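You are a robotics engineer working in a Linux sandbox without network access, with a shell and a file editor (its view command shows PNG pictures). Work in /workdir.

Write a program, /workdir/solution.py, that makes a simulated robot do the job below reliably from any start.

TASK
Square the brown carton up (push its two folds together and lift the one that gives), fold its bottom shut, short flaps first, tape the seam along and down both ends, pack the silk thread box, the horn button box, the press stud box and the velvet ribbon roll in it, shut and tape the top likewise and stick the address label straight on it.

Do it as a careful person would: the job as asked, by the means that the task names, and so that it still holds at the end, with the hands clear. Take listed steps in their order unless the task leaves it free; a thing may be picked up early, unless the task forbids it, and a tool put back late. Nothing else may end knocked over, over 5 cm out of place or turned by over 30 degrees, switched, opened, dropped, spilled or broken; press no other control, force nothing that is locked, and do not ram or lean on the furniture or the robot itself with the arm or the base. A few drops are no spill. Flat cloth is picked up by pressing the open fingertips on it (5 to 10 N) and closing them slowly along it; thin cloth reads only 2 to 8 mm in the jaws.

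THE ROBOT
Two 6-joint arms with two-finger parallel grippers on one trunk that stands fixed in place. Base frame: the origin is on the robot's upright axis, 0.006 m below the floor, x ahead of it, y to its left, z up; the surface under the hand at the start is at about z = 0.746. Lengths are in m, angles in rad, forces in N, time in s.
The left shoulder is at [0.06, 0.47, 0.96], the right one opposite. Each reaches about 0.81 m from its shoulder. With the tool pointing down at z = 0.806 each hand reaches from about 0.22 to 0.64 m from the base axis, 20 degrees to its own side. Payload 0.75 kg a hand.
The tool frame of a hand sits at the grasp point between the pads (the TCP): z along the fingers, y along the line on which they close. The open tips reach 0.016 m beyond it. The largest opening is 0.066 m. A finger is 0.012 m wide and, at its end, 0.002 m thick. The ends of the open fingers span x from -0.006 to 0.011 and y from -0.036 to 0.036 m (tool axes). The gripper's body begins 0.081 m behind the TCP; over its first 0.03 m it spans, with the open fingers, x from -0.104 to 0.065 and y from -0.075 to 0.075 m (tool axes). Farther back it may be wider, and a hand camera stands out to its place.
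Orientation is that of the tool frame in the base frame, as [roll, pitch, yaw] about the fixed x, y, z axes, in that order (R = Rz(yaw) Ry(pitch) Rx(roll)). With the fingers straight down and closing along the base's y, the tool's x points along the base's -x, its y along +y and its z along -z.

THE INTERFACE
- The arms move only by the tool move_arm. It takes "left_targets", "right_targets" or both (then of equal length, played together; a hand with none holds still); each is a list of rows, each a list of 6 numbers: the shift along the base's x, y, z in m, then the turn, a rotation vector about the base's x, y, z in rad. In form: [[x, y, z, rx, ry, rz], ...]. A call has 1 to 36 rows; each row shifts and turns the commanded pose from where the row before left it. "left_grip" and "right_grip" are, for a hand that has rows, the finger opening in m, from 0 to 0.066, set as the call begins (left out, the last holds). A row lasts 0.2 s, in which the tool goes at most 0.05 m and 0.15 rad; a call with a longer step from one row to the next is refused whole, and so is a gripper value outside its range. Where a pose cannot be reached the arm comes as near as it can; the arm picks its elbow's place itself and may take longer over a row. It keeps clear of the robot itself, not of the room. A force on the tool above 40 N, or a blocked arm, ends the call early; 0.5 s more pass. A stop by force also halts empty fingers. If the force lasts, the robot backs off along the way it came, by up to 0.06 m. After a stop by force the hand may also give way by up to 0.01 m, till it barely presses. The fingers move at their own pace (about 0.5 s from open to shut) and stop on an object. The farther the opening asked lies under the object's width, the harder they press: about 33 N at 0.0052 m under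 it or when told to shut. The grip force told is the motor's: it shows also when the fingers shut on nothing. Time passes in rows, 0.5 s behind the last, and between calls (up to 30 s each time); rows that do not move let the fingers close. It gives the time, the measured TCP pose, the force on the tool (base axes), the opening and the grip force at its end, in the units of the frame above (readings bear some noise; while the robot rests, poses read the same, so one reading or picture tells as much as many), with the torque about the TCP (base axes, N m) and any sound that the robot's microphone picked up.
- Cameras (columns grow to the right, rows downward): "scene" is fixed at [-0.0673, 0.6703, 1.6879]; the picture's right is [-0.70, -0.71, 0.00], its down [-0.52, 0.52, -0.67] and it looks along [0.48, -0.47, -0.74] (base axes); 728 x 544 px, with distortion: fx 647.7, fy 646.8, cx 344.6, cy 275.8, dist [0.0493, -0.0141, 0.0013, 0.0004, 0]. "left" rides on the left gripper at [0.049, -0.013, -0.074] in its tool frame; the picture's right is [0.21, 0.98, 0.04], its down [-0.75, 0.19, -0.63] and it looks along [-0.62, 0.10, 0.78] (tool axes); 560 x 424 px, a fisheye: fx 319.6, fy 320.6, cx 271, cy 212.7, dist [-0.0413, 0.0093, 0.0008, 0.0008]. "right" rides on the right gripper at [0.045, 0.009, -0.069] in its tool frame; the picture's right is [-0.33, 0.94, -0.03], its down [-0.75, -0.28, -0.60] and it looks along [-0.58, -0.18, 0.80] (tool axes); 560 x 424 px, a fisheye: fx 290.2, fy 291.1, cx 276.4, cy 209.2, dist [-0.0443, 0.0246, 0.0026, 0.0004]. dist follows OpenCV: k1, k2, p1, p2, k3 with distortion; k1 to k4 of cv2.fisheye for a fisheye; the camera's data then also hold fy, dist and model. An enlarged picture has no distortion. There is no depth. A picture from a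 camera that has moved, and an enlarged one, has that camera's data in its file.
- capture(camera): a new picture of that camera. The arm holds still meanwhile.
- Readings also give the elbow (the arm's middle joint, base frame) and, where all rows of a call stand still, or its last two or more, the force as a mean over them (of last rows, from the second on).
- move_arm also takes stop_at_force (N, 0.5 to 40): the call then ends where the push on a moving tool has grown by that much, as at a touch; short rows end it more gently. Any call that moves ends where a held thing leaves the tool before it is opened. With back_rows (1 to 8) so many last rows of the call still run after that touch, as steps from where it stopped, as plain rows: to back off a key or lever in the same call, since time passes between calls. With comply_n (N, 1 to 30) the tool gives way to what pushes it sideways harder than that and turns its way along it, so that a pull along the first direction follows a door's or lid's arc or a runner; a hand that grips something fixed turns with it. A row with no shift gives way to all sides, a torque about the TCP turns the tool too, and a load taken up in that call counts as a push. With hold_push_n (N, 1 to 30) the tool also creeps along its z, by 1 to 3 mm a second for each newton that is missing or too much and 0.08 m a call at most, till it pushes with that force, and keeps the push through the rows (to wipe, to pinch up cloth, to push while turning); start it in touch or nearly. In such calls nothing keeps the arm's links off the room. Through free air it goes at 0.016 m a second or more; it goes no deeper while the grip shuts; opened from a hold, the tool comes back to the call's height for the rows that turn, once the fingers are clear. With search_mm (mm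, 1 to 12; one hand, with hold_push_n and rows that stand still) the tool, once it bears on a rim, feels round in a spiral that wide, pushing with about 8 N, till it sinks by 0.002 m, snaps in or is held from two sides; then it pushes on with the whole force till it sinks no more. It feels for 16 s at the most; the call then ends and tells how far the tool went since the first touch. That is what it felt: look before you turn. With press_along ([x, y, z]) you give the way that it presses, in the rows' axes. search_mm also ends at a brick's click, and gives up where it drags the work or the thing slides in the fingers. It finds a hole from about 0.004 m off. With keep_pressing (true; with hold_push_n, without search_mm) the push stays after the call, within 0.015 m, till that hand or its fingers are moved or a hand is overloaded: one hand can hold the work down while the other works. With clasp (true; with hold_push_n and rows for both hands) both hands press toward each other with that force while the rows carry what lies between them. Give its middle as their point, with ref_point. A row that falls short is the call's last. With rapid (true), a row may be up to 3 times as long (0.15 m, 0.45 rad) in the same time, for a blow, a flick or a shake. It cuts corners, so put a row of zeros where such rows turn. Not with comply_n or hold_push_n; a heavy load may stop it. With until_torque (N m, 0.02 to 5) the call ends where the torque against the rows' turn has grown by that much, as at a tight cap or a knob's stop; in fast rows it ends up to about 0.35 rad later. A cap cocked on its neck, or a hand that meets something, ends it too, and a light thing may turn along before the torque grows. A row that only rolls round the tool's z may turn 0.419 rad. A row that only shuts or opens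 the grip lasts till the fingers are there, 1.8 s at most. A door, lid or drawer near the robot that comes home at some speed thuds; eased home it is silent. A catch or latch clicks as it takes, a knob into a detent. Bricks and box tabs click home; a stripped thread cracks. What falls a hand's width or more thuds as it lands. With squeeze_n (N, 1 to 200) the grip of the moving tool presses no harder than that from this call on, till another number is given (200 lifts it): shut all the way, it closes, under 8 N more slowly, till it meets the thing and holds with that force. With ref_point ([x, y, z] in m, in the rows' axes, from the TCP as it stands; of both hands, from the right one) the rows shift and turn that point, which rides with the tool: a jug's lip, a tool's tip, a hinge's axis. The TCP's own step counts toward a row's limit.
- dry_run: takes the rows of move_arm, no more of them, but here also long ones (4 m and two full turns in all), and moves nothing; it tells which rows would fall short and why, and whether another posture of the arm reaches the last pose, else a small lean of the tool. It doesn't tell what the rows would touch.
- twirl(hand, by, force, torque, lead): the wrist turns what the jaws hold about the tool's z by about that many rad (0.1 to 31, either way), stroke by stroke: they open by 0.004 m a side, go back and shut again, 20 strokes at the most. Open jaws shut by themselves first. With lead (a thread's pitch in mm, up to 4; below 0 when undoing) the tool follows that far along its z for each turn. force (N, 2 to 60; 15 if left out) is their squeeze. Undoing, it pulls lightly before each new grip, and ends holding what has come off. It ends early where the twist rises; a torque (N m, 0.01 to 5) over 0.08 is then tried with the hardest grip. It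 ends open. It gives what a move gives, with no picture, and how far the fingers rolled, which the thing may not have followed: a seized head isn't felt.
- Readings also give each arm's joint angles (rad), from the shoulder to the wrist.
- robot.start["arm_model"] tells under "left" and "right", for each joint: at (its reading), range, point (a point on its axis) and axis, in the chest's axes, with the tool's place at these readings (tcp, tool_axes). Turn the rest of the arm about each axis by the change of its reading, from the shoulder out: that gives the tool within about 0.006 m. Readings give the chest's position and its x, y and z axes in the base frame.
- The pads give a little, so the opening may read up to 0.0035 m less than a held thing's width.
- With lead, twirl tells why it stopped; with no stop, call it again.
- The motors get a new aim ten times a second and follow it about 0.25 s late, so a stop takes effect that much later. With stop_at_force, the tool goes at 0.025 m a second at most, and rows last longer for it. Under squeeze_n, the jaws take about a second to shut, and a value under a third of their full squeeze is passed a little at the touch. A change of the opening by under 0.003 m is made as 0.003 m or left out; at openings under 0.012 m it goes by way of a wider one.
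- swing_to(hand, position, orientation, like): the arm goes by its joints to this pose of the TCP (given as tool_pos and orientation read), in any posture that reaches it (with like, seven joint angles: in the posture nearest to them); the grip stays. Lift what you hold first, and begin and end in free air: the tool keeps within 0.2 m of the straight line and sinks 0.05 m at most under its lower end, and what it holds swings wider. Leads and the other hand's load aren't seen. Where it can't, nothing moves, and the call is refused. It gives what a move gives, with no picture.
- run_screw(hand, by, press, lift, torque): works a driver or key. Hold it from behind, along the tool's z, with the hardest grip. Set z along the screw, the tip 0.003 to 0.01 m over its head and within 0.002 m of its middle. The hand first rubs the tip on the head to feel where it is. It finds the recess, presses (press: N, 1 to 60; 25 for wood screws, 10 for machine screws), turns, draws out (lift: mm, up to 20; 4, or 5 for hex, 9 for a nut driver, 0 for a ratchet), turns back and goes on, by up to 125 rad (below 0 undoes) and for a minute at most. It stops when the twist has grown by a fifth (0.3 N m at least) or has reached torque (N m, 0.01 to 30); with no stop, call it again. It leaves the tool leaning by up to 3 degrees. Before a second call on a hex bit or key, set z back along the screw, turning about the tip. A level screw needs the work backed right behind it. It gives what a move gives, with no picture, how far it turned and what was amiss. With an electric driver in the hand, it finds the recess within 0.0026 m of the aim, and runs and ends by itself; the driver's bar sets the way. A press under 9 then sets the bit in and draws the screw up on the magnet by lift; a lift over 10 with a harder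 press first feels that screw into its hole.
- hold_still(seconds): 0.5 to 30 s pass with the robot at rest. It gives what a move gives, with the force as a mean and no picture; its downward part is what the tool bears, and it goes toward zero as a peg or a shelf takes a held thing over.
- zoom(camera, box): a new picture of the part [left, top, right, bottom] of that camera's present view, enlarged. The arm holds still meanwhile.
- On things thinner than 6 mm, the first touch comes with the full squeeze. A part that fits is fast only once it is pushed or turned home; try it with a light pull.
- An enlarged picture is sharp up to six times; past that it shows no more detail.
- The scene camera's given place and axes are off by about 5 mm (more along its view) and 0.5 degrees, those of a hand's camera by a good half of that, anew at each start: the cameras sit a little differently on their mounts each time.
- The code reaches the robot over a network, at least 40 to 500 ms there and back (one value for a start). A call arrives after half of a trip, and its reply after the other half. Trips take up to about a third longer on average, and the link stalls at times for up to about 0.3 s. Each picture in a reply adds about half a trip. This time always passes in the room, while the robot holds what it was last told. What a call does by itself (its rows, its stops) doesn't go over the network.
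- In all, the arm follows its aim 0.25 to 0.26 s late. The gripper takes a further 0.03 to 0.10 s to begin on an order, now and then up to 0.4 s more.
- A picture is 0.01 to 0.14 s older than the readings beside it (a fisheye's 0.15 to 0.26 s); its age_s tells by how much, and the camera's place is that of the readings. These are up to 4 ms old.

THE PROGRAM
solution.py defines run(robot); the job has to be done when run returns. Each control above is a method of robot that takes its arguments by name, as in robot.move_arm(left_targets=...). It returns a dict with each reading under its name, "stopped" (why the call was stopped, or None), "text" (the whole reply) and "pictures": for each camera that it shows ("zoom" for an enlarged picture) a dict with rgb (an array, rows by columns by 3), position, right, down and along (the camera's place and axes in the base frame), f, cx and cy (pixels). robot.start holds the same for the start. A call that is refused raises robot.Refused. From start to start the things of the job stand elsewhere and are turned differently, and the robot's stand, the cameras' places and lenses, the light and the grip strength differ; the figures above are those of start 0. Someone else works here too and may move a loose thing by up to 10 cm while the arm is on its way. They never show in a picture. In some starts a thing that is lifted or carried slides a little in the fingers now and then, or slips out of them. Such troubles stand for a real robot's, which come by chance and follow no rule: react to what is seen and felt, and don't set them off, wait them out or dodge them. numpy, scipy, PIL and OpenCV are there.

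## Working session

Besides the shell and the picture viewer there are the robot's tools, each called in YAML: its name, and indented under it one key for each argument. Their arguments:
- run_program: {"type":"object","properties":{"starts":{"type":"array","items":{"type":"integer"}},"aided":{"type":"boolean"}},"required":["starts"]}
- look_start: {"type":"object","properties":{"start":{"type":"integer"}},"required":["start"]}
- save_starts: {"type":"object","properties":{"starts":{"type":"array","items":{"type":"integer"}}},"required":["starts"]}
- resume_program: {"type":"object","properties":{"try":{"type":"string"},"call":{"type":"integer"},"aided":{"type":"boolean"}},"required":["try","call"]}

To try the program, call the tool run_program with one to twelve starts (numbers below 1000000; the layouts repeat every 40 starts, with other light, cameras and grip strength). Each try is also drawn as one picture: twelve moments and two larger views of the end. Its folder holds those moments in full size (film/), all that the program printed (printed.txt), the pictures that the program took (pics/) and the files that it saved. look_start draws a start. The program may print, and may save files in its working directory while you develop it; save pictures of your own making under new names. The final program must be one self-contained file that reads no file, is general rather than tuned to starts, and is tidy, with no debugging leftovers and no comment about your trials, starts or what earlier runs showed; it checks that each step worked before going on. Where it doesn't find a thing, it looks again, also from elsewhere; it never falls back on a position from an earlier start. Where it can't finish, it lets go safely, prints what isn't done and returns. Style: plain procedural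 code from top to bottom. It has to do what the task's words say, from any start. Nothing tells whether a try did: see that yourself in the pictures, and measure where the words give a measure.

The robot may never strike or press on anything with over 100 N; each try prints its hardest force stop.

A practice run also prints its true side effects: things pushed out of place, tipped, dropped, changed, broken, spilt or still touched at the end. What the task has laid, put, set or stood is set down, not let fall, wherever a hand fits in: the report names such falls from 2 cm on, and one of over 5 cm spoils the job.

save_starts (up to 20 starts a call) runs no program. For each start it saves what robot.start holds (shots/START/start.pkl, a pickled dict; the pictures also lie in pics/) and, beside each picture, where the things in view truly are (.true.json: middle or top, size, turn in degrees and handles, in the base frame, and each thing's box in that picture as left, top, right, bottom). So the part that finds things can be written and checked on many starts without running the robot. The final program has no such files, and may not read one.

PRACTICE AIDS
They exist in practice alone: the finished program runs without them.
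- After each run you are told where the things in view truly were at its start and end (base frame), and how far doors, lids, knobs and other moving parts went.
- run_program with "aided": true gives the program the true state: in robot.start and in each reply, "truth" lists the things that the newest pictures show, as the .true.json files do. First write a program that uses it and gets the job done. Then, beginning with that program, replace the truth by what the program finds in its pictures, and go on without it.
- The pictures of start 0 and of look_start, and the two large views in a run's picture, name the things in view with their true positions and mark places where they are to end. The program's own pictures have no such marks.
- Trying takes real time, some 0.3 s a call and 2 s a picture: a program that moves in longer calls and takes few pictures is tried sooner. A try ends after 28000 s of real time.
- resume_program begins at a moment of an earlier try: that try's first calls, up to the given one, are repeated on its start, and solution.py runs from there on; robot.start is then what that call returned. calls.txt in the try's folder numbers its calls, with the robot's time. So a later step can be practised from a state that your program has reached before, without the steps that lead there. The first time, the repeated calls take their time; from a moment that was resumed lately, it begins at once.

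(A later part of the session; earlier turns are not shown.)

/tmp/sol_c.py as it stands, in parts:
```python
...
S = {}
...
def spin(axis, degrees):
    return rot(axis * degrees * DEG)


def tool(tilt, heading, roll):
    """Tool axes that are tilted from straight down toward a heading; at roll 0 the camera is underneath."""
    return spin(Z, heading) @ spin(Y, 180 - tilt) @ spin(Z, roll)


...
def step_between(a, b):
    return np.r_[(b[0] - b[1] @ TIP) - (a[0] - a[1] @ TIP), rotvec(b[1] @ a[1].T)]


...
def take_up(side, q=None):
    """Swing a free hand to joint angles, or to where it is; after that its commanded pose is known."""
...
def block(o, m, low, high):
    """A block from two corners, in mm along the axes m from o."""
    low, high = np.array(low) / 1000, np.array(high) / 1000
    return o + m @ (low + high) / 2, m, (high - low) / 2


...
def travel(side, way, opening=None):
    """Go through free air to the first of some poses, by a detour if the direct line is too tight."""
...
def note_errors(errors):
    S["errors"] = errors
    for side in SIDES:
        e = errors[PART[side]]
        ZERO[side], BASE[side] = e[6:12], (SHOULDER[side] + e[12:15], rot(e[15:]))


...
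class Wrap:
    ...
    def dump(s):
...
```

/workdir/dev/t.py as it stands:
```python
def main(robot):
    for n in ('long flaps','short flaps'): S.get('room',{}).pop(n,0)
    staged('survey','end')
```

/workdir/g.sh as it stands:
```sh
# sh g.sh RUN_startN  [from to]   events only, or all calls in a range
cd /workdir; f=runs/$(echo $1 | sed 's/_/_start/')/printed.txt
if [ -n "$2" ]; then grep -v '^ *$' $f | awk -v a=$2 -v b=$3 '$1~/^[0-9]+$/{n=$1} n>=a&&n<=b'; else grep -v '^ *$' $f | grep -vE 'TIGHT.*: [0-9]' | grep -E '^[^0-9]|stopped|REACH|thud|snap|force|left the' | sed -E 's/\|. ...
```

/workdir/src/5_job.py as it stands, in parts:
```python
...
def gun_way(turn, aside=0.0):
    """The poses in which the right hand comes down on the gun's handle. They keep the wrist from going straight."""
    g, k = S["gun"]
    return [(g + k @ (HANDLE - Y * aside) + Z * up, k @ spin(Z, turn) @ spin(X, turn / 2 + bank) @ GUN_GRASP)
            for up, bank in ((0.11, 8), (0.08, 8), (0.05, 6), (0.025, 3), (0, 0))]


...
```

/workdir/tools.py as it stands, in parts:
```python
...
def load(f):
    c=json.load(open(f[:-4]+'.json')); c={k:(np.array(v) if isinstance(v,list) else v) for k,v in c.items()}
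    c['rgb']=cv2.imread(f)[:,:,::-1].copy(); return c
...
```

```bash
cd /workdir && cat dev/aid.py dev/h.py; cat b.sh
```

```text
def tblock(n):
    t=S['T'][n]; return [(np.array(t['centre']),rot(Z*t['yaw']*D),np.array(t['size'])/2)]
def I(v): return str(np.round(v).astype(int).tolist()).replace(' ','')
def skew(): return S['board'][0]-tboard()[0]
def dry_survey():
    o,B=S['board']=tboard(); S['gun']=gunframe(); S['label']=o+B@[.08,.3,.075],B
    S['room']={'board':[block(o,B,(-200,-600,-100),(600,600,0))],'feeder':[block(o,B,(42,240,0),(165,360,76))],'label':[block(o,B,(22,262,72),(137,338,77))],
      'leaflet':[block(o+B@[0.2,0,-0.012],B@rot(Y*30*D),(0,-280,0),(100,340,300))],'gun':gun_blocks(*gunframe())}
    for n in GOODS: S['room'][n]=tblock(n)
    S['flat']=flat() if 'brown carton left wall' in S['T'] else (o+B@[0.005,0.18,0],B); dry_find_flat()
_slide=slide
def slide(spot,places):
    print('   SLIDE',I((places[-1][0]-places[0][0])@S['board'][1]*1000),round(heading_of(places[0][1].T@places[-1][1][:,0]))); _slide(spot,places); S['slid']=places[-1]; S.pop('slid') if 'carton' in S else 0
    if DRY and 'carton' not in S: S['flat']=places[-1]
_aside=move_aside
def move_aside(n,f): print('   ASIDE',n[:5]); _aside(n,f)
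def dry_find_flat(): S['room']['walls']=[block(*S['flat'],(-126,-362,0),(126,0,12))]
RNG=None
def dry_find_carton(*free):
    if RNG and len(free)==2:
        c,k=S['carton']; note_carton(c+RNG.normal(0,0.006,3)*[1,1,0],spin(Z,RNG.normal(0,1.5))@k,S['flaps'],S['shear'])
def dry_find_lying(): return *S['room']['walls'][0][:2],0
def off_survey(r): return 'board',I((S['board'][0]-tboard()[0])*1000),'zero',I(ZERO['left']*1000),I(ZERO['right']*1000)
def off_find_flat(r): g=S.pop('slid',0); return I((S['flat'][0]-skew()-flat()[0])*1000),*(['miss',I((S['flat'][0]-g[0])@g[1]*1000),round(heading_of(g[1].T@S['flat'][1][:,0]))] if g else [])
def off_find_gun(r): t=S['T']['red tape gun']; return I((S['gun'][0]-skew()-t['centre']+Z*.029)*1000),round(heading_of(S['gun'][1][:,0])-t['yaw'])
def off_find_label(r): return I((S['label'][0]-skew()-S['T']['address label']['centre'])*1000),
def off_find_good(r,n,side):
    a,b=S['room'][n][0],tblock(n)[0]; return n[:5],I((a[0]-skew()-b[0])*1000),round((heading_of(a[1][:,0])-S['T'][n]['yaw']+90)%180-90)*('roll' not in n),I((a[2]-b[2])*2000),'t',S['T'][n]['tilt']
def off_find_lying(r): return I((r[0]-skew()-tcarton()[0])*1000),round(r[2])
def off_find_carton(r,*a):
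    c,k=S['carton']; up=c[2]-S['board'][0][2]>0.08; names=('back','left','front','right') if up else ('front','left','back','right'); F=S['fresh']; e=[]; f=[]
    for i,n in enumerate(names):
        w='brown carton'+('' if n=='front' else f' {n} wall'); fl=f"brown carton {n} {'bottom' if up else 'top'} flap"
        if w in F: e.append((wall_frame(c,k,i,S['shear'])[0]-skew()-F[w]['centre'])[:2]*1000)
        f.append(f"{S['flaps'][i]:.0f}"+('?' if fl not in F else f"({F[fl]['now']:.0f})" if abs(F[fl]['now']-S['flaps'][i])>3 else ''))
    return I(np.mean(e,0)),round(np.abs(e).max()),'at',I((c-S['place'][0])[:2]*1000),round(heading_of(S['place'][1].T@k[:,0])),'sh',round(S['shear']),'fl',*f
def off_find_roller(r):
    t=S['T']['red tape gun']; p,m=pose('right'); G0=m@S['roller'][1]
    h=np.array(t['handles'][0]) if 'handles' in t else None
    def res(v):
        G=rot(v)@G0; r=[np.arccos(G[2,2])-t['tilt']*D,np.cross(G[:,0],[np.cos(t['yaw']*D),np.sin(t['yaw']*D),0])[2],*(v*0.02)]
        return r+(list((h-t['centre']-G@[-0.094,-0.017,0])/0.095) if h is not None else list(np.cross(G[:,1],G0[:,1])*0.2))
    s=least_squares(res,np.zeros(3)); G=rot(s.x)@G0; R=t['centre']+G@[0.141,-0.051,0]+skew()
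    return I(np.degrees(rotvec(G0.T@G))),I(S['carton'][1].T@(p+m@S['roller'][0]-R)*1000),'slip',I(np.degrees(rotvec(S['roller'][1]@GUN_GRASP)))
def off_seen_tape(r,*a): return ' '.join('-' if v!=v else f'{v*100:.0f}' for v in r),
def dry_seen_tape(*a): return np.ones(3)
_look=look
def look(*a,**k): return [] if DRY else _look(*a,**k)
_fit=fit; _best_fit=best_fit; LAST={}
def fit(model,*a):
    r=_fit(model,*a); LAST.update(m=model,r=r); return r
def best_fit(model,*a):
    r=_best_fit(model,*a); LAST.update(m=model,r=r); return r
def overlay(name):
    ims=[]
    for c,e,b in LAST['m'](LAST['r'][0]):
        sc=480/c['rgb'].shape[1]; im=cv2.resize((255*(c['rgb']/255.)**0.7).astype(np.uint8),(480,round(c['rgb'].shape[0]*sc)),interpolation=cv2.INTER_AREA)
        for u in (project(c,e[in_view(c,e[:,0],b),0])+0.5)*sc-0.5: cv2.circle(im,tuple(np.rint(u*16).astype(int).tolist()),10,(0,255,0),-1,cv2.LINE_AA,4)
        ims.append(cv2.resize(im,(480,362)))
    cv2.imwrite(f"v{S['robot'].n:03d}_{name}.jpg",np.hstack(ims)[:,:,::-1])
def hook(name):
    f=globals()[name]
    def g(*a):
        if DRY: return globals().get('dry_'+name,lambda *a:None)(*a)
        S['fresh']={}; t=time.process_time(); LAST.clear()
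        try: r=f(*a)
        finally:
            if LAST: overlay(name[5:])
        try: o=globals()['off_'+name](r,*a)
        except Exception as e: o=(str(r)[:30] if name!='find_board' else '',)
        say(name[5:],*((f"q{LAST['r'][2].mean():.2f}/{len(LAST['r'][2])}",) if LAST else ()),*o,*([f'{time.process_time()-t:.0f}s'] if time.process_time()-t>8 else [])); return r
    globals()[name]=g
for _n in [n for n in globals() if n=='survey' or n.startswith(('find_','seen_'))]: hook(_n)
STAGES='survey things square stand brace seal1 turn open silk horn press velvet seal2 label end'.split()
class Done(Exception): pass
def staged(first='survey',last='end'):
    def stage(n):
        if STAGES.index(n)<STAGES.index(first): return False
        S.update(staged=S['robot'].n,stagename=n); S['robot'].dump(); print('STAGE',n,'at',S['robot'].n)
        if STAGES.index(n)>STAGES.index(last): raise Done
        return True
    try:
        for n,(_,*step) in zip(STAGES,STEPS):
            if stage(n):
                if DRY: step[0](*step[1:])
                elif not attempt(*step): print('GAVE UP',n); return
        stage('end')
    except Done: pass
_choose=choose
def choose(what,options,score,enough=0.015,least=0.002):
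    t=time.time(); b=_choose(what,options,score,enough,least); s=score(b)
    if s<enough or time.time()-t>3: print(f'   TIGHT {what}: {s*1000:.0f} ({time.time()-t:.0f}s)')
    return b
_margin=margin; CALLS=[]
def margin(side,poses,opening=0.0,near=None,**o):
    v=_margin(side,poses,opening,near,**o); CALLS.append((v,side,poses,opening,near,o)); del CALLS[:-1500]; return v
def explain(side,poses,opening,near,o):
    global LOW,HIGH
    out=[]; bad=0
    for j,at in enumerate(poses):
        lo,hi=LOW,HIGH; LOW,HIGH=lo-9,hi+9; q=posture(side,*at); LOW,HIGH=lo,hi; qq=postures(side,poses)[1]; q=qq[j] if qq else q
        if q is None: d=np.linalg.norm(at[0]-at[1]@(Z*HAND+TIP)-SHOULDER[side]); out.append(f'far{d*1000:.0f}'); bad=max(bad,d-0.59); continue
        s=np.minimum(q-LOW,HIGH-q); c={f'q{s.argmin()}={q[s.argmin()]:.2f}':slack(side,q)}; sk=set(S['room'])
        c['robot']=clearance(side,q,opening,skip=sk,beside=o.get('beside',()))
        if near: c['near']=clearance(side,q,opening,skip=sk,near=near[j])
        for n in S['room']:
            if n not in o.get('skip',()): c[n]=clearance(side,q,opening,skip=sk-{n},touch=o.get('touch',()))
        n=min(c,key=c.get); out.append(f'{n}:{c[n]*1000:.0f}' if c[n]<0.012 else f'({q[3]:.1f},{q[4]:.1f},{q[5]:.1f})' if j in(0,len(poses)-1) else '.'); bad=max(bad,0.012-c[n])
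    return bad,side[0]+' z'+str(poses[0][1][:,2].round(2))+' '+' '.join(out)
def why(n=3):
    for side in SIDES:
        for b,t in sorted(explain(*c[1:]) for c in CALLS if c[1]==side and c[0]<0.012)[:n]: print('   WHY',t)
_choose2=choose
def choose(what,options,score,enough=0.015,least=0.002):
    if not isinstance(options,type(x for x in ())) or 'flaps' not in what and 'turn the' not in what: CALLS.clear()
    try: b=_choose2(what,options,score,enough,least)
    except Trouble:
        if os.environ.get('W'): why()
        raise
    finally: CALLS.clear()
    if os.environ.get('W') and score(b)<enough: why(1)
    return b
_move=move
def slowly(n):
    """split the next moves into single poses, for n calls"""
    global move
    left=[n]
    def f(l=None,r=None,**k):
        l=k.pop('left',l); r=k.pop('right',r)
        if k.get('step')==0.045: return _move(l,r,**k)
        for i in range(len(l or r)):
            _move(l and [l[i]],r and [r[i]],**k); left[0]-=1
            if left[0]==0: peek(S['carton'][0]+Z*0.08,0.13); raise Done
        return True
    move=f

from scipy.optimize import least_squares
import pickle, os, time, traceback, warnings
warnings.simplefilter('ignore')
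np.set_printoptions(precision=4,suppress=True,linewidth=200)
D=DEG
DOWN=np.diag([-1.,1,-1])
VERB=[1]
class Wrap:
    def __init__(s,r,n): s.r=r; s.n=n; s.Refused=r.Refused; s.start=r.start; s.f=open('state.pkl','wb'); s.last=None; s.mid=False
    def dump(s):
        if s.last and VERB[0]:
            r=S['reply']; k,kw=s.last; o=''
            for h in SIDES:
                if h+'_targets' in kw or kw.get('hand')==h:
                    a,b=pose(h); p,m=aim(h)
                    o+=f"{h[0].upper()}{(a*1000).round().astype(int)} e{((a-p)*1000).round().astype(int)} {np.degrees(np.linalg.norm(rotvec(b@m.T))):.0f}d F{np.round(r[h+'_contact_force']).astype(int)} g{r[h+'_grip_width']*1000:.1f} "
            if o and not s.mid: print(s.n,' '.join(o.split()),r['stopped'] or '','REACH' if 'out of reach' in r['text'] else '',*[f'{k}: {v}' for k,v in r.items() if not k.startswith(('left_','right_','chest')) and 'allow' not in k and 'stop' not in k and k not in('stopped','text','time','arm_model','truth','pictures')],tline())
        s.last=None
        d={k:v for k,v in S.items() if k not in('robot','shots','fresh')}
        if 'scene' in d: d['scene']={k:v for k,v in d['scene'].items() if k not in('rgb','shade','slopes','free','robot')}
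        d['reply']=d['reply']; d['reply']={k:v for k,v in d['reply'].items() if k not in('pictures','truth')}
        pickle.dump((s.n,d),s.f); s.f.flush()
    def __getattr__(s,k):
        def f(**kw):
            s.dump(); s.n+=1; r=getattr(s.r,k)(**kw); s.last=(k,kw); s.mid=len(kw.get('left_targets',kw.get('right_targets',[])))==36 and not r['stopped']; truth(r); return r
        return f
def truth(r):
    S.setdefault('fresh',{}).update({t['name']:t for t in r.get('truth',[])})
    S.setdefault('T',{}).update({t['name']:t for t in r.get('truth',[])})
    for t in r.get('truth',[]):
        if t['name'].endswith('wall'): S['wall']=180-t['now'] if 'back' in t['name'] else t['now']
def tline():
    o=f"| W{S.get('wall',0):.0f} "; T=S['T']
    for n in sorted(T):
        t=T[n]
        if 'now' in t:
            if abs(t['now'])>2.5 and 'wall' not in n: o+=''.join(w[0] for w in n.split()[2:4]).upper()+f"={t['now']:.0f} "
        elif n in('brown carton','red tape gun')[:S.get('tn',1)]: o+=f"{n.split()[-1][0]}{[round(1000*v) for v in t.get('centre',t.get('top'))]} y{t.get('yaw'):.0f} t{t.get('tilt')} ".replace(', ',',')
    if o==S.get('tline'): return ''
    S['tline']=o
    return o
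def say(*a):
    S['robot'].dump(); print('  ',*a,tline())
def load_state():
    f=open(f'/workdir/runs/{RESUME[0]}/state.pkl','rb'); o=None
    try:
        while True:
            i,d=pickle.load(f)
            if i==int(RESUME[1]) and (o is None or d.get('staged')==i and o.get('stagename')!=d.get('stagename')): o=d
    except EOFError: return o
def run(robot):
    n=0; S.update(reply=robot.start,room={},load=dict.fromkeys(SIDES),held={s:[] for s in SIDES},aside=0.0)
    for s in SIDES: S[s]={}; reset_aim(s)
    if RESUME:
        n=int(RESUME[1]); f=open(f'/workdir/runs/{RESUME[0]}/state.pkl','rb')
        d=load_state()
        if 'r' in d:
            for s in SIDES: p,m=d.pop(s); reset_aim(s,(p+m@TIP,m))
            d.pop('r')
        S.update(d); S['reply']=robot.start
        if 'errors' in S: note_errors(S['errors']); S['scene']['free']=np.zeros((544,728)); S['place']=S.get('place') or work_place()
    else: S['cam']={k:v for k,v in robot.start['pictures']['scene'].items() if k!='rgb'}
    S['robot']=Wrap(robot,n); truth(robot.start)
    try: main(S['robot'])
    except Exception: S['robot'].dump(); print("\n".join(l for l in traceback.format_exc().split("\n") if l.startswith("  File") or not l.startswith(" "))[-500:])
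    finally: S['robot'].dump(); print('END',S['robot'].n,round(S['reply']['time'])); print(' '*3000)
def peek(p,half=0.2):
    c=S['scene']; uv=project(c,p); h=half*c['f']/np.dot(np.array(p)-c['position'],c['along'])
    w=h*4/3; u=np.clip(uv[0],w,728-w); v=np.clip(uv[1],h,544-h)
    return S['robot'].zoom(camera='scene',box=[int(max(0,u-w)),int(max(0,v-h)),int(min(728,u+w)),int(min(544,v+h))])
def cap(c='scene'): return S['robot'].capture(camera=c)
def variant(starts):
    b=np.array(S['T']['black project board']['centre'][:2])
    P={0:(.469,-.283),1:(.419,-.157),2:(.42,-.164),3:(.522,-.234),4:(.483,-.283),5:(.483,-.093),6:(.469,-.148),7:(.45,-.178),8:(.485,-.198),9:(.441,-.153),10:(.464,-.194),11:(.482,-.305),12:(.403,-.207),13:(.39,-.405),14:(.479,-.331),15:(.482,-.172),16:(.479,-.136),17:(.504,-.105),18:(.456,-.226),19:(.458,-.123)}
    return int(np.argmin([np.linalg.norm(b-P[s]) for s in starts]))
def wall(): return S['wall']
def ang(n): return S['T'][f'brown carton {n} flap']['now']
def tboard():
    b=S['T']['black project board']; return np.array(b['centre'])+Z*0.006,rot(Z*(b['yaw']+90)*D)
def tcarton():
    """middle of the walls; axes: x front->back wall, y right->left wall, z toward the bottom flaps"""
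    c={k:np.array(S['T'][('brown carton '+k).strip()]['centre']) for k in('','back wall','left wall','right wall')}
    y=unit(c['left wall']-c['right wall']); x=c['back wall']-c['']; x=unit(x-y*(x@y))
    return sum(c.values())/4,np.column_stack([x,y,np.cross(x,y)])
def flat():
    t=S['T']['brown carton left wall']; i=S['T']['brown carton inside']; C=rot(Z*(i['yaw']+90)*D)
    o=np.array(t['centre'])+C@[0,0.075,0]; o[2]=S['T']['black project board']['foot_top_z'][1]
    return o,C
def sync():
    for s in SIDES: take_up(s)
def cstate():
    c,K=tcarton(); say('carton',(c*1000).round(),'x',K[:,0].round(2),'z',K[:,2].round(2))
def qs(side,p,m): print(side,posture(side,p,m))
def gunframe():
    o,B=tboard(); return o+B@[0.007,-0.321,0],B@rot(Z*10*D)
def lean(tilt, heading=90):
    """The direction that is tilt degrees from straight down, toward a heading."""
    t, h = tilt * DEG, heading * DEG
    return np.array([np.sin(t) * np.cos(h), np.sin(t) * np.sin(h), -np.cos(t)])


def lab():
    t=S['T']['address label']; say('label',t['centre'],t['yaw'],t['tilt'],t['foot_top_z'])
cd /workdir; (echo "RESUME='$1 $2'.split(); DRY=False"; cat src/*.py dev/h.py dev/aid.py dev/t.py) > solution.py; python3 dev/dry.py $ST
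```

```bash
cd /workdir && sed -i "s/def move_aside(n,f): print('   ASIDE',n\[:5\]); _aside(n,f)/def move_aside(n,*f): print('   ASIDE',n[:5]); _aside(n,*f)/" dev/aid.py && grep -n "def move_aside" dev/aid.py; for s in 12 13 3 0; do echo "=== $s"; sh g.sh 094_$s | tail -32; done
```

```text
17:def move_aside(n,*f): print('   ASIDE',n[:5]); _aside(n,*f)
=== 12
 ASIDE velve
 good q0.84/102 velve [1,-1,1] 0 [0,0,1] t 0 
 flat q0.74/236 [0,-2,0] 
 lying q0.61/956 [-1,-3,0] 1 
STAGE stand at 160
 lying q0.61/948 [-1,-3,0] 1 
STAGE brace at 174
 carton q0.61/1019 [0,-2] 2 at [4,0] 0 sh -1 fl 0 7(1) 0 -1 
STAGE seal1 at 188
 carton q0.61/1012 [0,-3] 4 at [7,-1] 0 sh -2 fl 0 29 1 0 
 carton q0.60/967 [0,-3] 4 at [7,4] 2 sh -2 fl -2 48(52) -1 101(53) 
 carton q0.52/645 [1,-2] 3 at [8,4] 3 sh 1 fl 88 89 89 85(90) 
 gun q0.79/184 [-2,-1,-1] 0 
Trouble: a hand fell short
249 R[320 -541 855] e[0 0 0] F[1 -1 2] g50.0 REACH right hand out of reach, approached as far as the arm can: row 3 (row 3: the arm would meet the robot's body; short by 
 carton q0.60/872 [0,-2] 2 at [9,6] 3 sh 1 fl 54 89 51 90 
 carton q0.59/618 [0,-1] 2 at [7,8] 3 sh 0 fl 88 89 89 91 
 gun q0.80/188 [-2,-2,-1] 0 
Trouble: a hand fell short
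292 R[319 -540 856] e[0 0 0] F[1 -1 4] g50.0 REACH right hand out of reach, approached as far as the arm can: row 3 (row 3: the arm would meet the robot's body; short by 
 carton q0.58/878 [0,-2] 3 at [7,8] 3 sh 0 fl 53 86 52 90 
 carton q0.57/600 [1,-1] 2 at [5,9] 3 sh 0 fl 88 89 89 91 
 gun q0.78/189 [-2,-1,-1] 0 
Trouble: a hand fell short
335 R[320 -543 853] e[0 0 0] F[1 -2 3] g50.0 REACH right hand out of reach, approached as far as the arm can: row 3 (row 3: the arm would meet the robot's body; short by 
 carton q0.59/877 [0,-1] 2 at [5,10] 4 sh 0 fl 53 86 52 90 
 carton q0.58/614 [1,0] 2 at [3,11] 4 sh 0 fl 88 89 88 91 
 gun q0.80/189 [-2,-1,-1] 0 
Trouble: a hand fell short
378 R[321 -543 852] e[0 0 0] F[1 -1 3] g50.0 REACH right hand out of reach, approached as far as the arm can: row 3 (row 3: the arm would meet the robot's body; short by 
GAVE UP seal1
END 384 851
=== 13
 lying q0.53/895 [-1,-2,0] -4 
STAGE brace at 197
 carton q0.59/1082 [-1,0] 1 at [11,-7] 0 sh 3 fl 1 3(0) -0 -1 
STAGE seal1 at 211
 carton q0.59/1090 [-1,-1] 2 at [16,-9] 1 sh 2 fl -1 29 1 0 
 carton q0.58/1040 [0,-1] 1 at [10,-5] 1 sh 2 fl -0 60 0 55 
 carton q0.52/685 [0,-1] 1 at [17,1] 2 sh 1 fl 87(90) 90 89 89 
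 gun q0.78/226 [0,-2,-2] 0 
 roller q0.42/133 [3,0,0] [-4,-2,0] slip [0,2,0] 
312 R[471 -343 1170] e[0 -1 -6] F[-7 2 -10] g22.0 heard: snap 
 carton q0.56/916 [-1,-1] 2 at [19,2] 3 sh 0 fl 78(90) 89 76(90) 90 
 tape - - - 66 65 64 62 62 61 61 60 59 58 58 57 45 45 
 tape 42 41 41 68 66 66 62 59 60 57 57 56 56 56 58 46 46 
STAGE turn at 337
 carton q0.56/920 [-1,-1] 2 at [19,1] 3 sh 0 fl 77(90) 90 75(90) 90 
STAGE open at 362
 carton q0.54/1095 [0,-2] 3 at [8,-8] -3 sh 0 fl 1 -0 0 13 
 carton q0.60/1148 [0,-1] 1 at [9,-7] -3 sh 0 fl -34 -0 -34 13 
 carton q0.57/1158 [0,-1] 1 at [9,-8] -3 sh 0 fl -34 -29 -34 -34 
STAGE silk at 398
 carton q0.57/1158 [0,-1] 1 at [9,-8] -3 sh 0 fl -34 -30 -34 -34 
Traceback (most recent call last):
 File "solution.py", line 2123, in run
 File "solution.py", line 2301, in main
 File "solution.py", line 2249, in staged
 File "solution.py", line 2042, in attempt
 File "solution.py", line 2032, in succeeds
 File "solution.py", line 1840, in pack
 File "solution.py", line 1832, in fetch
 File "solution.py", line 1250, in hand_over
TypeError: move_aside() takes 2 positional arguments but 3 were given
END 403 918
=== 3
STAGE survey at 0
 board q0.65/1386 22s 
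 y q0.67/2954 board [-5,2,-2] zero [14,3,5,-51,26,-29] [-13,-2,0,37,26,-9] 28s 
STAGE things at 94
 gun q0.82/108 [0,-2,0] 1 
 label q0.58/108 [0,-3,0] 
 good q0.73/192 silk [0,-3,-1] 0 [0,0,0] t 0 
 good q0.75/135 horn [0,-3,-1] 0 [0,0,0] t 0 
 good q0.73/175 press [0,-3,-1] 0 [0,0,0] t 0 
 good q0.73/107 velve [0,-3,-1] 0 [1,1,1] t 0 
STAGE square at 120
 flat q0.73/178 [-2,-2,0] 
 ASIDE silk 
 good q0.75/183 silk [1,-3,-1] 0 [1,0,0] t 0 
Trouble: stopped in row 6 (left hand): the held thing left the tool; the commanded pose is now the measured one
135 L[381 11 833] e[0 0 0] F[-2 5 -1] g26.9 stopped in row 6 (left hand): the held thing left the tool; the commanded pose is now the measured one 
 flat q0.74/131 [-1,-2,-1] 
Traceback (most recent call last):
 File "solution.py", line 2123, in run
 File "solution.py", line 2301, in main
 File "solution.py", line 2249, in staged
 File "solution.py", line 2042, in attempt
 File "solution.py", line 2032, in succeeds
 File "solution.py", line 1944, in erect
 File "solution.py", line 1944, in <genexpr>
 File "solution.py", line 1368, in make_room
 File "solution.py", line 1361, in off_way
KeyError: 'silk thread box'
END 145 262
=== 0
 good q0.76/103 silk [1,-1,1] 0 [-1,-1,0] t 0 
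 good q0.90/40 horn [3,-4,-1] 0 [-3,-3,-2] t 0 
 good q0.77/163 press [2,-3,0] -1 [0,1,0] t 0 
Trouble: the velvet ribbon roll can't be found
 gun q0.76/230 [0,-1,-1] 0 
 label q0.60/80 [3,-2,1] 
 good q0.76/103 silk [1,-1,1] 0 [-1,-1,0] t 0 
 good q0.92/39 horn [3,-4,-1] 0 [-3,-3,-2] t 0 
 good q0.76/164 press [2,-3,0] -1 [0,0,0] t 0 
 good q0.83/102 velve [1,-1,2] 0 [1,1,1] t 0 
STAGE square at 236
 flat q0.57/371 [-1,-2,0] 
 ASIDE silk 
 good q0.72/203 silk [0,0,2] 0 [-1,-1,0] t 0 
 good q0.73/141 silk [1,0,2] -1 [0,0,0] t 0 
 good q0.75/140 silk [1,-1,1] 0 [-1,-1,0] t 0 
 good q0.71/159 silk [-1,-1,2] 0 [0,-1,0] t 0 
Trouble: stopped in row 5 (left hand): the held thing left the tool; the commanded pose is now the measured one
281 L[316 -90 829] e[0 0 0] F[-3 6 1] g18.0 stopped in row 5 (left hand): the held thing left the tool; the commanded pose is now the measured one 
 flat q0.58/283 [-1,-2,0] 
Traceback (most recent call last):
 File "solution.py", line 2123, in run
 File "solution.py", line 2301, in main
 File "solution.py", line 2249, in staged
 File "solution.py", line 2042, in attempt
 File "solution.py", line 2032, in succeeds
 File "solution.py", line 1944, in erect
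 File "solution.py", line 1944, in <genexpr>
 File "solution.py", line 1368, in make_room
 File "solution.py", line 1361, in off_way
KeyError: 'silk thread box'
END 291 537
```

```bash
cd /workdir && C=230 sh g.sh 094_3 122 145; echo; C=230 sh g.sh 094_0 | head -24;  C=230 sh g.sh 094_0 240 291; grep -A1 "^249 " runs/094_start12/printed.txt | cut -c1-600; C=200 sh g.sh 094_12 238 249
```

```text
125 L[381 11 844] e[-1 -2 2] F[-7 10 0] g65.9 
 good q0.75/183 silk [1,-3,-1] 0 [1,0,0] t 0 
130 L[381 12 804] e[-2 -2 1] F[1 -2 3] g65.9 
131 L[385 16 801] e[3 2 -1] F[8 -13 -2] g65.9 
132 L[382 12 803] e[-1 -1 1] F[0 1 -5] g65.9 
133 L[379 12 772] e[-3 -1 0] F[1 -1 3] g65.9 
134 L[379 13 771] e[-3 -1 -1] F[-4 6 2] g42.1 
Trouble: stopped in row 6 (left hand): the held thing left the tool; the commanded pose is now the measured one
135 L[381 11 833] e[0 0 0] F[-2 5 -1] g26.9 stopped in row 6 (left hand): the held thing left the tool; the commanded pose is now the measured one 
136 R[428 -535 965] e[0 0 0] F[3 -1 2] g65.9 
137 R[428 -535 965] e[0 0 0] F[3 -1 1] g65.9 
138 R[428 -535 963] e[-1 0 -2] F[-2 1 0] g65.9 
139 L[381 12 832] e[0 0 -1] F[5 -7 0] g16.0 
140 L[381 12 832] e[0 0 -1] F[5 -7 1] g16.0 
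141 L[381 12 829] e[0 1 -3] F[1 0 2] g16.0 
 flat q0.74/131 [-1,-2,-1] 
Traceback (most recent call last):
 File "solution.py", line 2123, in run
 File "solution.py", line 2301, in main
 File "solution.py", line 2249, in staged
 File "solution.py", line 2042, in attempt
 File "solution.py", line 2032, in succeeds
 File "solution.py", line 1944, in erect
 File "solution.py", line 1944, in <genexpr>
 File "solution.py", line 1368, in make_room
 File "solution.py", line 1361, in off_way
KeyError: 'silk thread box'
END 145 262

STAGE survey at 0
 board q0.51/1335 22s 
 y q0.47/2792 board [-6,-2,-3] zero [14,-2,0,-52,18,-61] [3,4,1,-26,30,-4] 27s 
STAGE things at 89
 gun q0.74/231 [0,-1,-1] 0 
 label q0.60/81 [3,-3,1] 
 good q0.76/103 silk [1,-1,1] -1 [-1,-1,0] t 0 
 good q0.76/36 horn [3,-4,-1] 1 [-3,-3,-2] t 0 
 good q0.65/159 press [2,-2,1] -1 [0,0,-1] t 0 
Trouble: the velvet ribbon roll can't be found
 gun q0.74/228 [0,-1,-1] 0 
 label q0.57/80 [3,-2,0] 
 good q0.76/103 silk [1,-1,1] 0 [-1,-1,0] t 0 
 good q0.90/40 horn [3,-4,-1] 0 [-3,-3,-2] t 0 
 good q0.77/163 press [2,-3,0] -1 [0,1,0] t 0 
Trouble: the velvet ribbon roll can't be found
 gun q0.76/230 [0,-1,-1] 0 
 label q0.60/80 [3,-2,1] 
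 good q0.76/103 silk [1,-1,1] 0 [-1,-1,0] t 0 
 good q0.92/39 horn [3,-4,-1] 0 [-3,-3,-2] t 0 
 good q0.76/164 press [2,-3,0] -1 [0,0,0] t 0 
 good q0.83/102 velve [1,-1,2] 0 [1,1,1] t 0 
STAGE square at 236
 flat q0.57/371 [-1,-2,0] 
241 R[351 -164 844] e[1 2 -1] F[-5 -5 2] g66.0 
 good q0.72/203 silk [0,0,2] 0 [-1,-1,0] t 0 
246 R[349 -164 805] e[0 1 -3] F[1 1 3] g66.0 
247 R[349 -165 808] e[-1 0 1] F[4 6 -2] g66.0 
248 R[349 -167 780] e[0 -1 3] F[0 1 3] g66.0 
249 R[348 -169 778] e[-1 -3 1] F[1 0 3] g46.5 
250 R[350 -167 848] e[1 -2 0] F[-1 -1 -5] g46.5 
251 R[323 -27 826] e[2 1 2] F[-5 -9 0] g46.5 
252 R[321 -28 778] e[-1 0 5] F[1 2 15] g46.8 
253 R[321 -28 773] e[-1 0 0] F[1 1 3] g58.8 
254 R[320 -26 849] e[-1 2 4] F[0 -1 -3] g58.8 
255 R[236 -312 1096] e[-1 2 0] F[2 4 4] g65.7 
257 L[320 -27 847] e[-1 1 -1] F[-6 14 -1] g66.0 
 good q0.73/141 silk [1,0,2] -1 [0,0,0] t 0 
262 L[319 -25 806] e[-2 1 -1] F[1 -3 2] g66.0 
263 L[320 -25 776] e[-1 1 -1] F[2 -4 3] g66.0 
264 L[321 -24 772] e[0 2 -4] F[3 -5 2] g0.9 
265 L[320 -23 770] e[-1 3 -6] F[3 -6 2] g66.0 
266 L[322 -26 852] e[1 0 5] F[-2 2 -4] g66.0 
267 L[322 -26 852] e[1 0 5] F[-2 3 -5] g66.0 
 good q0.75/140 silk [1,-1,1] 0 [-1,-1,0] t 0 
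273 L[316 -90 843] e[-1 -1 -3] F[3 -8 2] g66.0 
 good q0.71/159 silk [-1,-1,2] 0 [0,-1,0] t 0 
278 L[314 -88 806] e[-2 2 0] F[2 -5 3] g66.0 
279 L[314 -95 777] e[-2 0 0] F[-7 16 2] g66.0 
280 L[314 -97 777] e[-2 -3 0] F[-6 12 0] g46.8 
Trouble: stopped in row 5 (left hand): the held thing left the tool; the commanded pose is now the measured one
281 L[316 -90 829] e[0 0 0] F[-3 6 1] g18.0 stopped in row 5 (left hand): the held thing left the tool; the commanded pose is now the measured one 
282 R[235 -313 1095] e[0 0 0] F[0 0 0] g65.7 
283 R[235 -313 1095] e[0 0 0] F[0 0 0] g65.7 
284 R[235 -313 1095] e[0 0 0] F[0 0 3] g65.7 
285 L[316 -90 829] e[0 0 0] F[-3 6 -1] g15.9 
286 L[316 -90 829] e[0 0 0] F[-3 6 -1] g15.9 
287 L[315 -90 825] e[0 0 -4] F[2 -3 2] g15.9 
 flat q0.58/283 [-1,-2,0] 
Traceback (most recent call last):
 File "solution.py", line 2123, in run
 File "solution.py", line 2301, in main
 File "solution.py", line 2249, in staged
 File "solution.py", line 2042, in attempt
 File "solution.py", line 2032, in succeeds
 File "solution.py", line 1944, in erect
 File "solution.py", line 1944, in <genexpr>
 File "solution.py", line 1368, in make_room
 File "solution.py", line 1361, in off_way
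KeyError: 'silk thread box'
END 291 537
249 R[ 320 -541 855] e[0 0 0] 0d F[ 1 -1 2] g50.0  REACH right hand out of reach, approached as far as the arm can: row 3 (row 3: the arm would meet the robot's body; short by 0.015 m and 0.017 rad) 
250 R[ 318 -541 853] e[-2 0 -2] 1d F[ 0 -1 1] g65.9   
238 R[236 -314 1099] e[0 0 -1] F[1 0 -5] g65.9 
 carton q0.52/645 [1,-2] 3 at [8,4] 3 sh 1 fl 88 89 89 85(90) 
244 R[320 -540 885] e[0 1 1] F[1 0 3] g50.0 | c[341,-223,888] y-50 FT=5 
 gun q0.79/184 [-2,-1,-1] 0 | c[341,-223,888] y-50 FT=4 
Trouble: a hand fell short
249 R[320 -541 855] e[0 0 0] F[1 -1 2] g50.0 REACH right hand out of reach, approached as far as the arm can: row 3 (row 3: the arm would meet the robot's body; short by 0.015 m and 0.017 rad) 
```

```bash
cd /workdir; grep -l "left the tool" runs/*/printed.txt | while read f; do echo $f; grep -E "^[0-9]+ .*left the tool" $f | cut -c1-110; done; ls runs/094_start3 runs/094_start3/film | head -60
```

```text
runs/067_start9/printed.txt
39 R[ 289 -195 972] e[0 0 0] 0d F[0 0 2] g0.0 stopped in row 6 (right hand): the held thing left the tool; the
runs/094_start0/printed.txt
281 L[316 -90 829] e[0 0 0] 0d F[-3 6 1] g18.0 stopped in row 5 (left hand): the held thing left the tool; the
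runs/094_start3/printed.txt
135 L[381 11 833] e[0 0 0] 0d F[-2 5 -1] g26.9 stopped in row 6 (left hand): the held thing left the tool; the
runs/094_start3:
calls.txt
film
film.png
pics
printed.txt
solution.py
state.pkl
v008_board.jpg
v094_y.jpg
v100_gun.jpg
v104_label.jpg
v108_good.jpg
v112_good.jpg
v116_good.jpg
v120_good.jpg
v124_flat.jpg
v129_good.jpg
v145_flat.jpg

runs/094_start3/film:
00_0s.png
01_36s.png
02_57s.png
03_71s.png
04_93s.png
05_104s.png
06_129s.png
07_145s.png
08_176s.png
09_204s.png
10_244s.png
11_263s.png
```

```bash
cd /workdir && sed -n 130,137p runs/094_start3/calls.txt | cut -c1-700; python3 - <<'EOF'
import pickle
f=open('runs/094_start3/state.pkl','rb')
try:
    while True:
        i,d=pickle.load(f)
        if i in (129,133,134,135,136,141,145): print(i,{k:v for k,v in d['T']['silk thread box'].items() if k!='box'})
except EOFError: pass
EOF
grep -c . runs/094_start3/printed.txt; for r in runs/09[0-4]*; do echo $r $(grep -cE 'g(4[0-9]|5[0-2])\.[0-9]' $r/printed.txt) $(grep -c ASIDE $r/printed.txt); done
```

```text
130 245.3 s move_arm
131 246.2 s move_arm
132 247.1 s move_arm
133 248.6 s move_arm
134 251.3 s move_arm
135 253.7 s move_arm
136 255.0 s move_arm
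137 256.3 s move_arm
129 {'name': 'silk thread box', 'centre': [0.387, 0.015, 0.774], 'size': [0.081, 0.043, 0.031], 'yaw': -145.0, 'tilt': 0, 'foot_top_z': [0.758, 0.789]}
129 {'name': 'silk thread box', 'centre': [0.387, 0.015, 0.774], 'size': [0.081, 0.043, 0.031], 'yaw': -145.0, 'tilt': 0, 'foot_top_z': [0.758, 0.789]}
133 {'name': 'silk thread box', 'centre': [0.387, 0.015, 0.774], 'size': [0.081, 0.043, 0.031], 'yaw': -145.0, 'tilt': 0, 'foot_top_z': [0.758, 0.789]}
134 {'name': 'silk thread box', 'centre': [0.387, 0.016, 0.774], 'size': [0.081, 0.043, 0.031], 'yaw': -145.0, 'tilt': 0, 'foot_top_z': [0.758, 0.789]}
135 {'name': 'silk thread box', 'centre': [0.387, 0.015, 0.774], 'size': [0.081, 0.043, 0.031], 'yaw': -147.0, 'tilt': 0, 'foot_top_z': [0.758, 0.789]}
136 {'name': 'silk thread box', 'centre': [0.387, 0.015, 0.774], 'size': [0.081, 0.043, 0.031], 'yaw': -147.0, 'tilt': 0, 'foot_top_z': [0.758, 0.789]}
141 {'name': 'silk thread box', 'centre': [0.387, 0.015, 0.774], 'size': [0.081, 0.043, 0.031], 'yaw': -147.0, 'tilt': 0, 'foot_top_z': [0.758, 0.789]}
145 {'name': 'silk thread box', 'centre': [0.387, 0.015, 0.774], 'size': [0.081, 0.043, 0.031], 'yaw': -147.0, 'tilt': 0, 'foot_top_z': [0.758, 0.789]}
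145 {'name': 'silk thread box', 'centre': [0.387, 0.015, 0.774], 'size': [0.081, 0.043, 0.031], 'yaw': -147.0, 'tilt': 0, 'foot_top_z': [0.758, 0.789]}
145 {'name': 'silk thread box', 'centre': [0.387, 0.015, 0.774], 'size': [0.081, 0.043, 0.031], 'yaw': -147.0, 'tilt': 0, 'foot_top_z': [0.758, 0.789]}
88
runs/090_start7 37 0
runs/091_start13 0 0
runs/092_start12 0 0
runs/092_start17 7 0
runs/092_start5 55 0
runs/092_start8 10 0
runs/093_start12 0 1
runs/093_start13 8 2
runs/093_start3 11 2
runs/093_start8 9 2
runs/094_start0 5 1
runs/094_start12 10 1
runs/094_start13 13 2
runs/094_start3 1 1
```

View /workdir/runs/094_start3/v129_good.jpg

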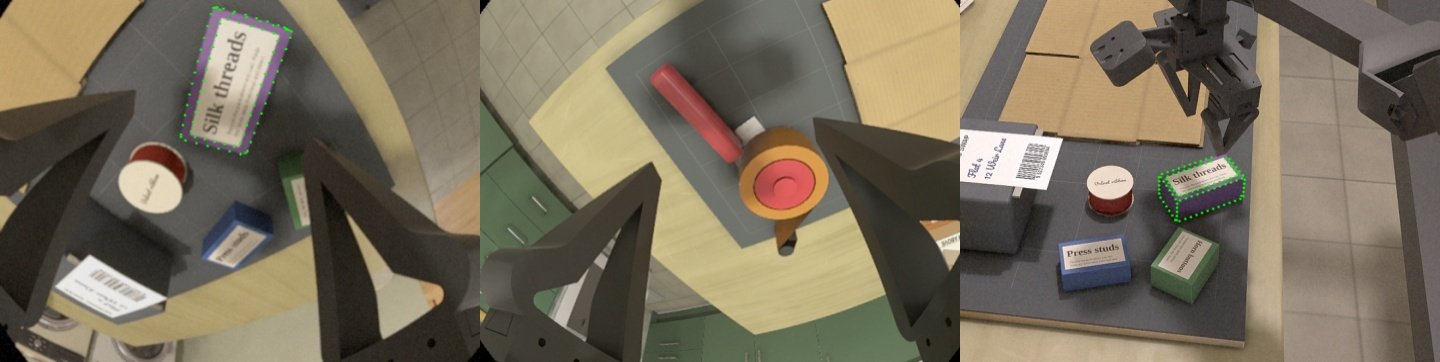

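```bash
cd /workdir && cat dev/dry.py; cat vt.py; cat r.py
```

```text
import sys,os,io,contextlib,json,glob
os.chdir('/tmp'); G={}; exec(compile(open(os.environ.get('SOL','/workdir/solution.py')).read(),'/workdir/solution.py','exec'),G); globals().update(G)
class Fake:
    class Refused(Exception): pass
    def __init__(s,start):
        if RESUME:
            f=open(f'/workdir/runs/{RESUME[0]}/state.pkl','rb')
            while True:
                i,d=pickle.load(f)
                if i==int(RESUME[1]): break
            s.start=d.get('reply',d.get('r'))
        else:
            n=start; start%=20; s.start=pickle.load(open(f'/workdir/shots/{start}/start.pkl','rb')); s.start['truth']=sum([(lambda t:t if isinstance(t,list) else t['things'])(json.load(open(f))) for f in glob.glob(f'/workdir/shots/{start}/pics/*.true.json')],[])
            if n>=100:
                g=G['RNG']=np.random.default_rng(n); b=[dict(t) for t in s.start['truth'] if 'board' in t['name']][0]; yaw=g.uniform(-15,15); R=spin(Z,yaw-90-b['yaw'])
                o=np.array([g.uniform(.405,.515)+.001*yaw,-.205+.004*yaw+g.uniform(-.12,.1),g.uniform(.736,.755)]); print('LAYOUT',I(o*1000),round(yaw))
                for t in s.start['truth']:
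                    if 'centre' in t: t['centre']=list(o+R@(np.array(t['centre'])-b['centre']))
                    if 'yaw' in t: t['yaw']+=yaw-90-b['yaw']
                    if 'foot_top_z' in t: t['foot_top_z']=[z+o[2]-b['centre'][2] for z in t['foot_top_z']]
        s.r=dict(s.start,stopped=None,text=''); s.cmd={}
    def put(s,h,p,m,near):
        s.cmd[h]=p,m; s.r[h+'_tool_pos']=p; s.r[h+'_orientation']=Rotation.from_matrix(m).as_euler('xyz')
        lo,hi=G['LOW'],G['HIGH']; G['LOW'],G['HIGH']=lo-1,hi+1; b0=BASE[h]; BASE[h]=SHOULDER[h],np.eye(3); q=posture(h,p+m@TIP,m,np.sign(near[4])); BASE[h]=b0; G['LOW'],G['HIGH']=lo,hi
        if q is not None: s.r[h+'_joint angles']=np.insert(q*MIRROR[h],2,0)
    def move_arm(s,**k):
        s.r=dict(s.r)
        for h in SIDES:
            if h+'_targets' in k:
                p,m=s.cmd.get(h,(S[h]['sent'][0]-S[h]['sent'][1]@TIP,S[h]['sent'][1]))
                for r in k[h+'_targets']: p=p+r[:3]; m=rot(r[3:])@m
                s.put(h,p,m,sys._getframe(2).f_locals['arms'][h]['q']); n=len(k[h+'_targets'])
                if h+'_grip' in k:
                    w=0.003; tip=p+m@TIP
                    if 'gun' in S and np.linalg.norm(tip-gun_way(0)[-1][0])<0.01: w=0.0216
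                    for g in GOODS:
                        if g in S.get('room',{}) and distance(tip[None],S['room'][g])<0: w=2*S['room'][g][0][2][1]
                    s.r[h+'_grip_width']=max(w,k[h+'_grip'])
        s.r['time']+=0.2*n+0.8; f=sys._getframe(5); s.r['heard']='rip' if f.f_code.co_name=='roll_wall' and f.f_locals.get('depth',0)>=24 else ''
        return s.r
    def swing_to(s,hand,position,orientation,like):
        s.r=dict(s.r); s.put(hand,np.array(position),Rotation.from_euler('xyz',orientation).as_matrix(),np.delete(like,2)*MIRROR[hand]); return s.r
    def __getattr__(s,k): return lambda **kw:s.r
o=io.StringIO(); G['DRY']=True; G['lead']=lambda *a:np.zeros(6)
with contextlib.redirect_stdout(o): run(Fake(int(sys.argv[1]) if len(sys.argv)>1 else 7))
t=o.getvalue().strip().split('\n'); print('\n'.join(l[:200] for l in (t if os.environ.get('V') else [l for l in t[-12:] if 'File' not in l or ' in ' in l and not any(w in l for w in (' run',' main',' staged',' job',' choose'))] if any('Trouble' in l or 'Error' in l for l in t) else t[-1:]) if '^^' not in l))
import pickle,glob,sys,json,time,os
for _f in sorted(glob.glob('/workdir/src/*.py')): exec(compile(open(_f).read(),_f,'exec'))
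np.set_printoptions(precision=2,suppress=True,linewidth=200)
def rdir(run): return glob.glob(f'/workdir/runs/{run}' + ('' if 'start' in run else '*'))[0]
def states(run):
    f=open(rdir(run)+'/state.pkl','rb'); o={}
    while True:
        try: i,d=pickle.load(f); o[i]=d
        except EOFError: return o
def loadpic(f):
    c=json.load(open(f[:-4]+'.json')); c={k:(np.array(v) if isinstance(v,list) else v) for k,v in c.items()}
    c['rgb']=cv2.imread(f)[:,:,::-1].copy(); return c
def draw(views,scale=1,col=(0,255,0),ims=None):
    out=[]
    for i,(c,e,b) in enumerate(views):
        im=ims[i] if ims else cv2.resize((255*(c['rgb']/255.)**0.7).astype(np.uint8),None,fx=scale,fy=scale)
        s=in_view(c,e[:,0],b)
        for u in (project(c,e[s,0])+0.5)*scale-0.5: cv2.circle(im,tuple(np.rint(u*16).astype(int).tolist()),14,col,-1,cv2.LINE_AA,4)
        out.append(im)
    return out
def tile(ims,cols=3,w=None):
    w=w or ims[0].shape[1]; ims=[cv2.resize(i,(w,round(i.shape[0]*w/i.shape[1])),interpolation=cv2.INTER_AREA) for i in ims]; h=max(i.shape[0] for i in ims)
    o=np.zeros((h*-(-len(ims)//cols),w*cols,3),np.uint8)
    for j,i in enumerate(ims): o[j//cols*h:j//cols*h+i.shape[0],j%cols*w:(j%cols+1)*w]=i
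    cv2.imwrite('/workdir/pics/m.png',o[:,:,::-1])
def shot(s):
    r=pickle.load(open(f'/workdir/shots/{s}/start.pkl','rb')); T={}
    for f in glob.glob(f'/workdir/shots/{s}/pics/*.true.json'):
        t=json.load(open(f)); T.update({x['name']:x for x in (t if isinstance(t,list) else t['things'])})
    S.update(reply=r,T=T,held={h:[] for h in SIDES}); note_errors(np.zeros(42))
    return [prepared(n,p) for n,p in r['pictures'].items()]
def tb():
    b=S['T']['black project board']; return np.r_[np.array(b['centre'])+Z*0.006,(b['yaw']+90)*DEG]
def tour(run):
    st=states(run); pics=[l.split() for l in open(rdir(run)+'/printed.txt') if l.startswith('PIC')]
    files=[f for f in sorted(glob.glob(rdir(run)+'/pics/*.png')) if '000_' not in f and 'scene' not in f][-len(pics):]
    def get(j):
        d=st[int(pics[j][1])]; S.update(reply=d['reply'],T=d['T']); return prepared(pics[j][2],loadpic(files[j]))
    return get
def ortho(c,o,m,xr,yr,z,res=0.5):
    y,x=np.mgrid[yr[1]:yr[0]:-res,xr[0]:xr[1]:res]; im=sample((255*(c['rgb']/255.)**.7).astype(np.uint8),project(c,o+np.stack([x,y,x*0+z],-1)@m.T/1000))
    for gx in range(-(-xr[0]//20)*20,xr[1],20):
        u=int((gx-xr[0])/res); cv2.putText(im,str(gx),(u-10,10),0,0.35,(255,255,0),1)
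        for gy in range(-(-yr[0]//20)*20,yr[1],20):
            v=int((yr[1]-gy)/res); cv2.drawMarker(im,(u,v),(0,255,255),cv2.MARKER_CROSS,4); cv2.putText(im,str(gy),(1,v+3),0,0.35,(255,255,0),1)
    return im
def cams(run,call,*files):
    st=states(run); S.update(st[call]); note_errors(S['errors'])
    return [prepared(f.split('_')[1].replace('zoom','scene'),loadpic(f'{rdir(run)}/pics/{f}.png')) for f in files]
def at_call(run,call,n=3):
    """the cameras of the n pictures taken up to this call"""
    calls=[int(l.split()[0]) for l in open(rdir(run)+'/calls.txt') if l.split()[-1] in('capture','zoom')]
    files=[os.path.basename(f)[:-4] for f in sorted(glob.glob(rdir(run)+'/pics/*.png'),key=lambda f:int(os.path.basename(f).split('_')[0])) if '/000_' not in f]
    m=list(zip(calls[::-1],files[::-1]))[::-1]
    return cams(run,call,*[f for c,f in m if c<=call][-n:])
import sys
def rep(f,*pairs):
    s=open('/workdir/'+f).read()
    for a,b in zip(pairs[::2],pairs[1::2]):
        if s.count(a)!=1: print('!!',s.count(a),'matches:',a[:70]); continue
        s=s.replace(a,b)
    open('/workdir/'+f,'w').write(s)
def fun(f,new):
    """replace top-level functions by name (or append)"""
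    import re
    s=open('/workdir/'+f).read()
    for part in re.split(r'\n\n\n(?=def )',new.strip('\n')):
        name=re.match(r'def (\w+)',part).group(1); m=re.search(r'^def '+name+r'\(.*?(?=\n\n\n|\n?\Z)',s,re.S|re.M)
        s=s[:m.start()]+part+s[m.end():] if m else s.rstrip('\n')+'\n\n\n'+part+'\n'
    open('/workdir/'+f,'w').write(s)
J='src/5_job.py'
A,R,T,V='src/1_arm.py','src/2_room.py','src/3_things.py','src/4_sight.py'
def before(f,name,new):
    """insert new functions before a function"""
    rep(f,'\n\ndef '+name+'(','\n\n'+new.strip('\n')+'\n\n\ndef '+name+'(')
def drop(f,*names):
    import re
    s=open('/workdir/'+f).read()
    for name in names: s=re.sub(r'^def '+name+r'\(.*?(\n\n\n|\Z)','',s,1,re.S|re.M)
    open('/workdir/'+f,'w').write(s.rstrip('\n')+'\n')
```

```bash
cd /workdir && cat > dev/t.py <<'EOF'
def main(robot):
    import re
    note_errors(np.zeros(42)); S['room']={'board':[block(np.zeros(3), np.eye(3), (200, -900, 600), (900, 600, 850))]}
    take_up('right'); take_up('left')
    travel('right',[(np.array([0.45,-0.55,0.98]),tool(36,0,180))],0.05)
    out=[]
    for y,h,x in product((-0.44,-0.5,-0.56,-0.62,-0.68),(-8,10,28),(0.32,0.345,0.37,0.395,0.42)):
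        S['gun']=(np.array([x,y,0.75]),spin(Z,h))
        p,m=gun_way(0)[-1]
        poses=[(p+Z*u,m) for u in np.arange(0.2,-0.001,-0.01)]
        rows=[step_between(a,b).tolist() for a,b in zip([S['right']['sent']]+poses,poses)]
        if DRY: continue
        r=robot.dry_run(right_targets=rows)
        out.append((x,y,h,poses,r['text']))
    pickle.dump(out,open('dry.pkl','wb'))
EOF
ST=7 sh b.sh
```

```text
END 3 5
```

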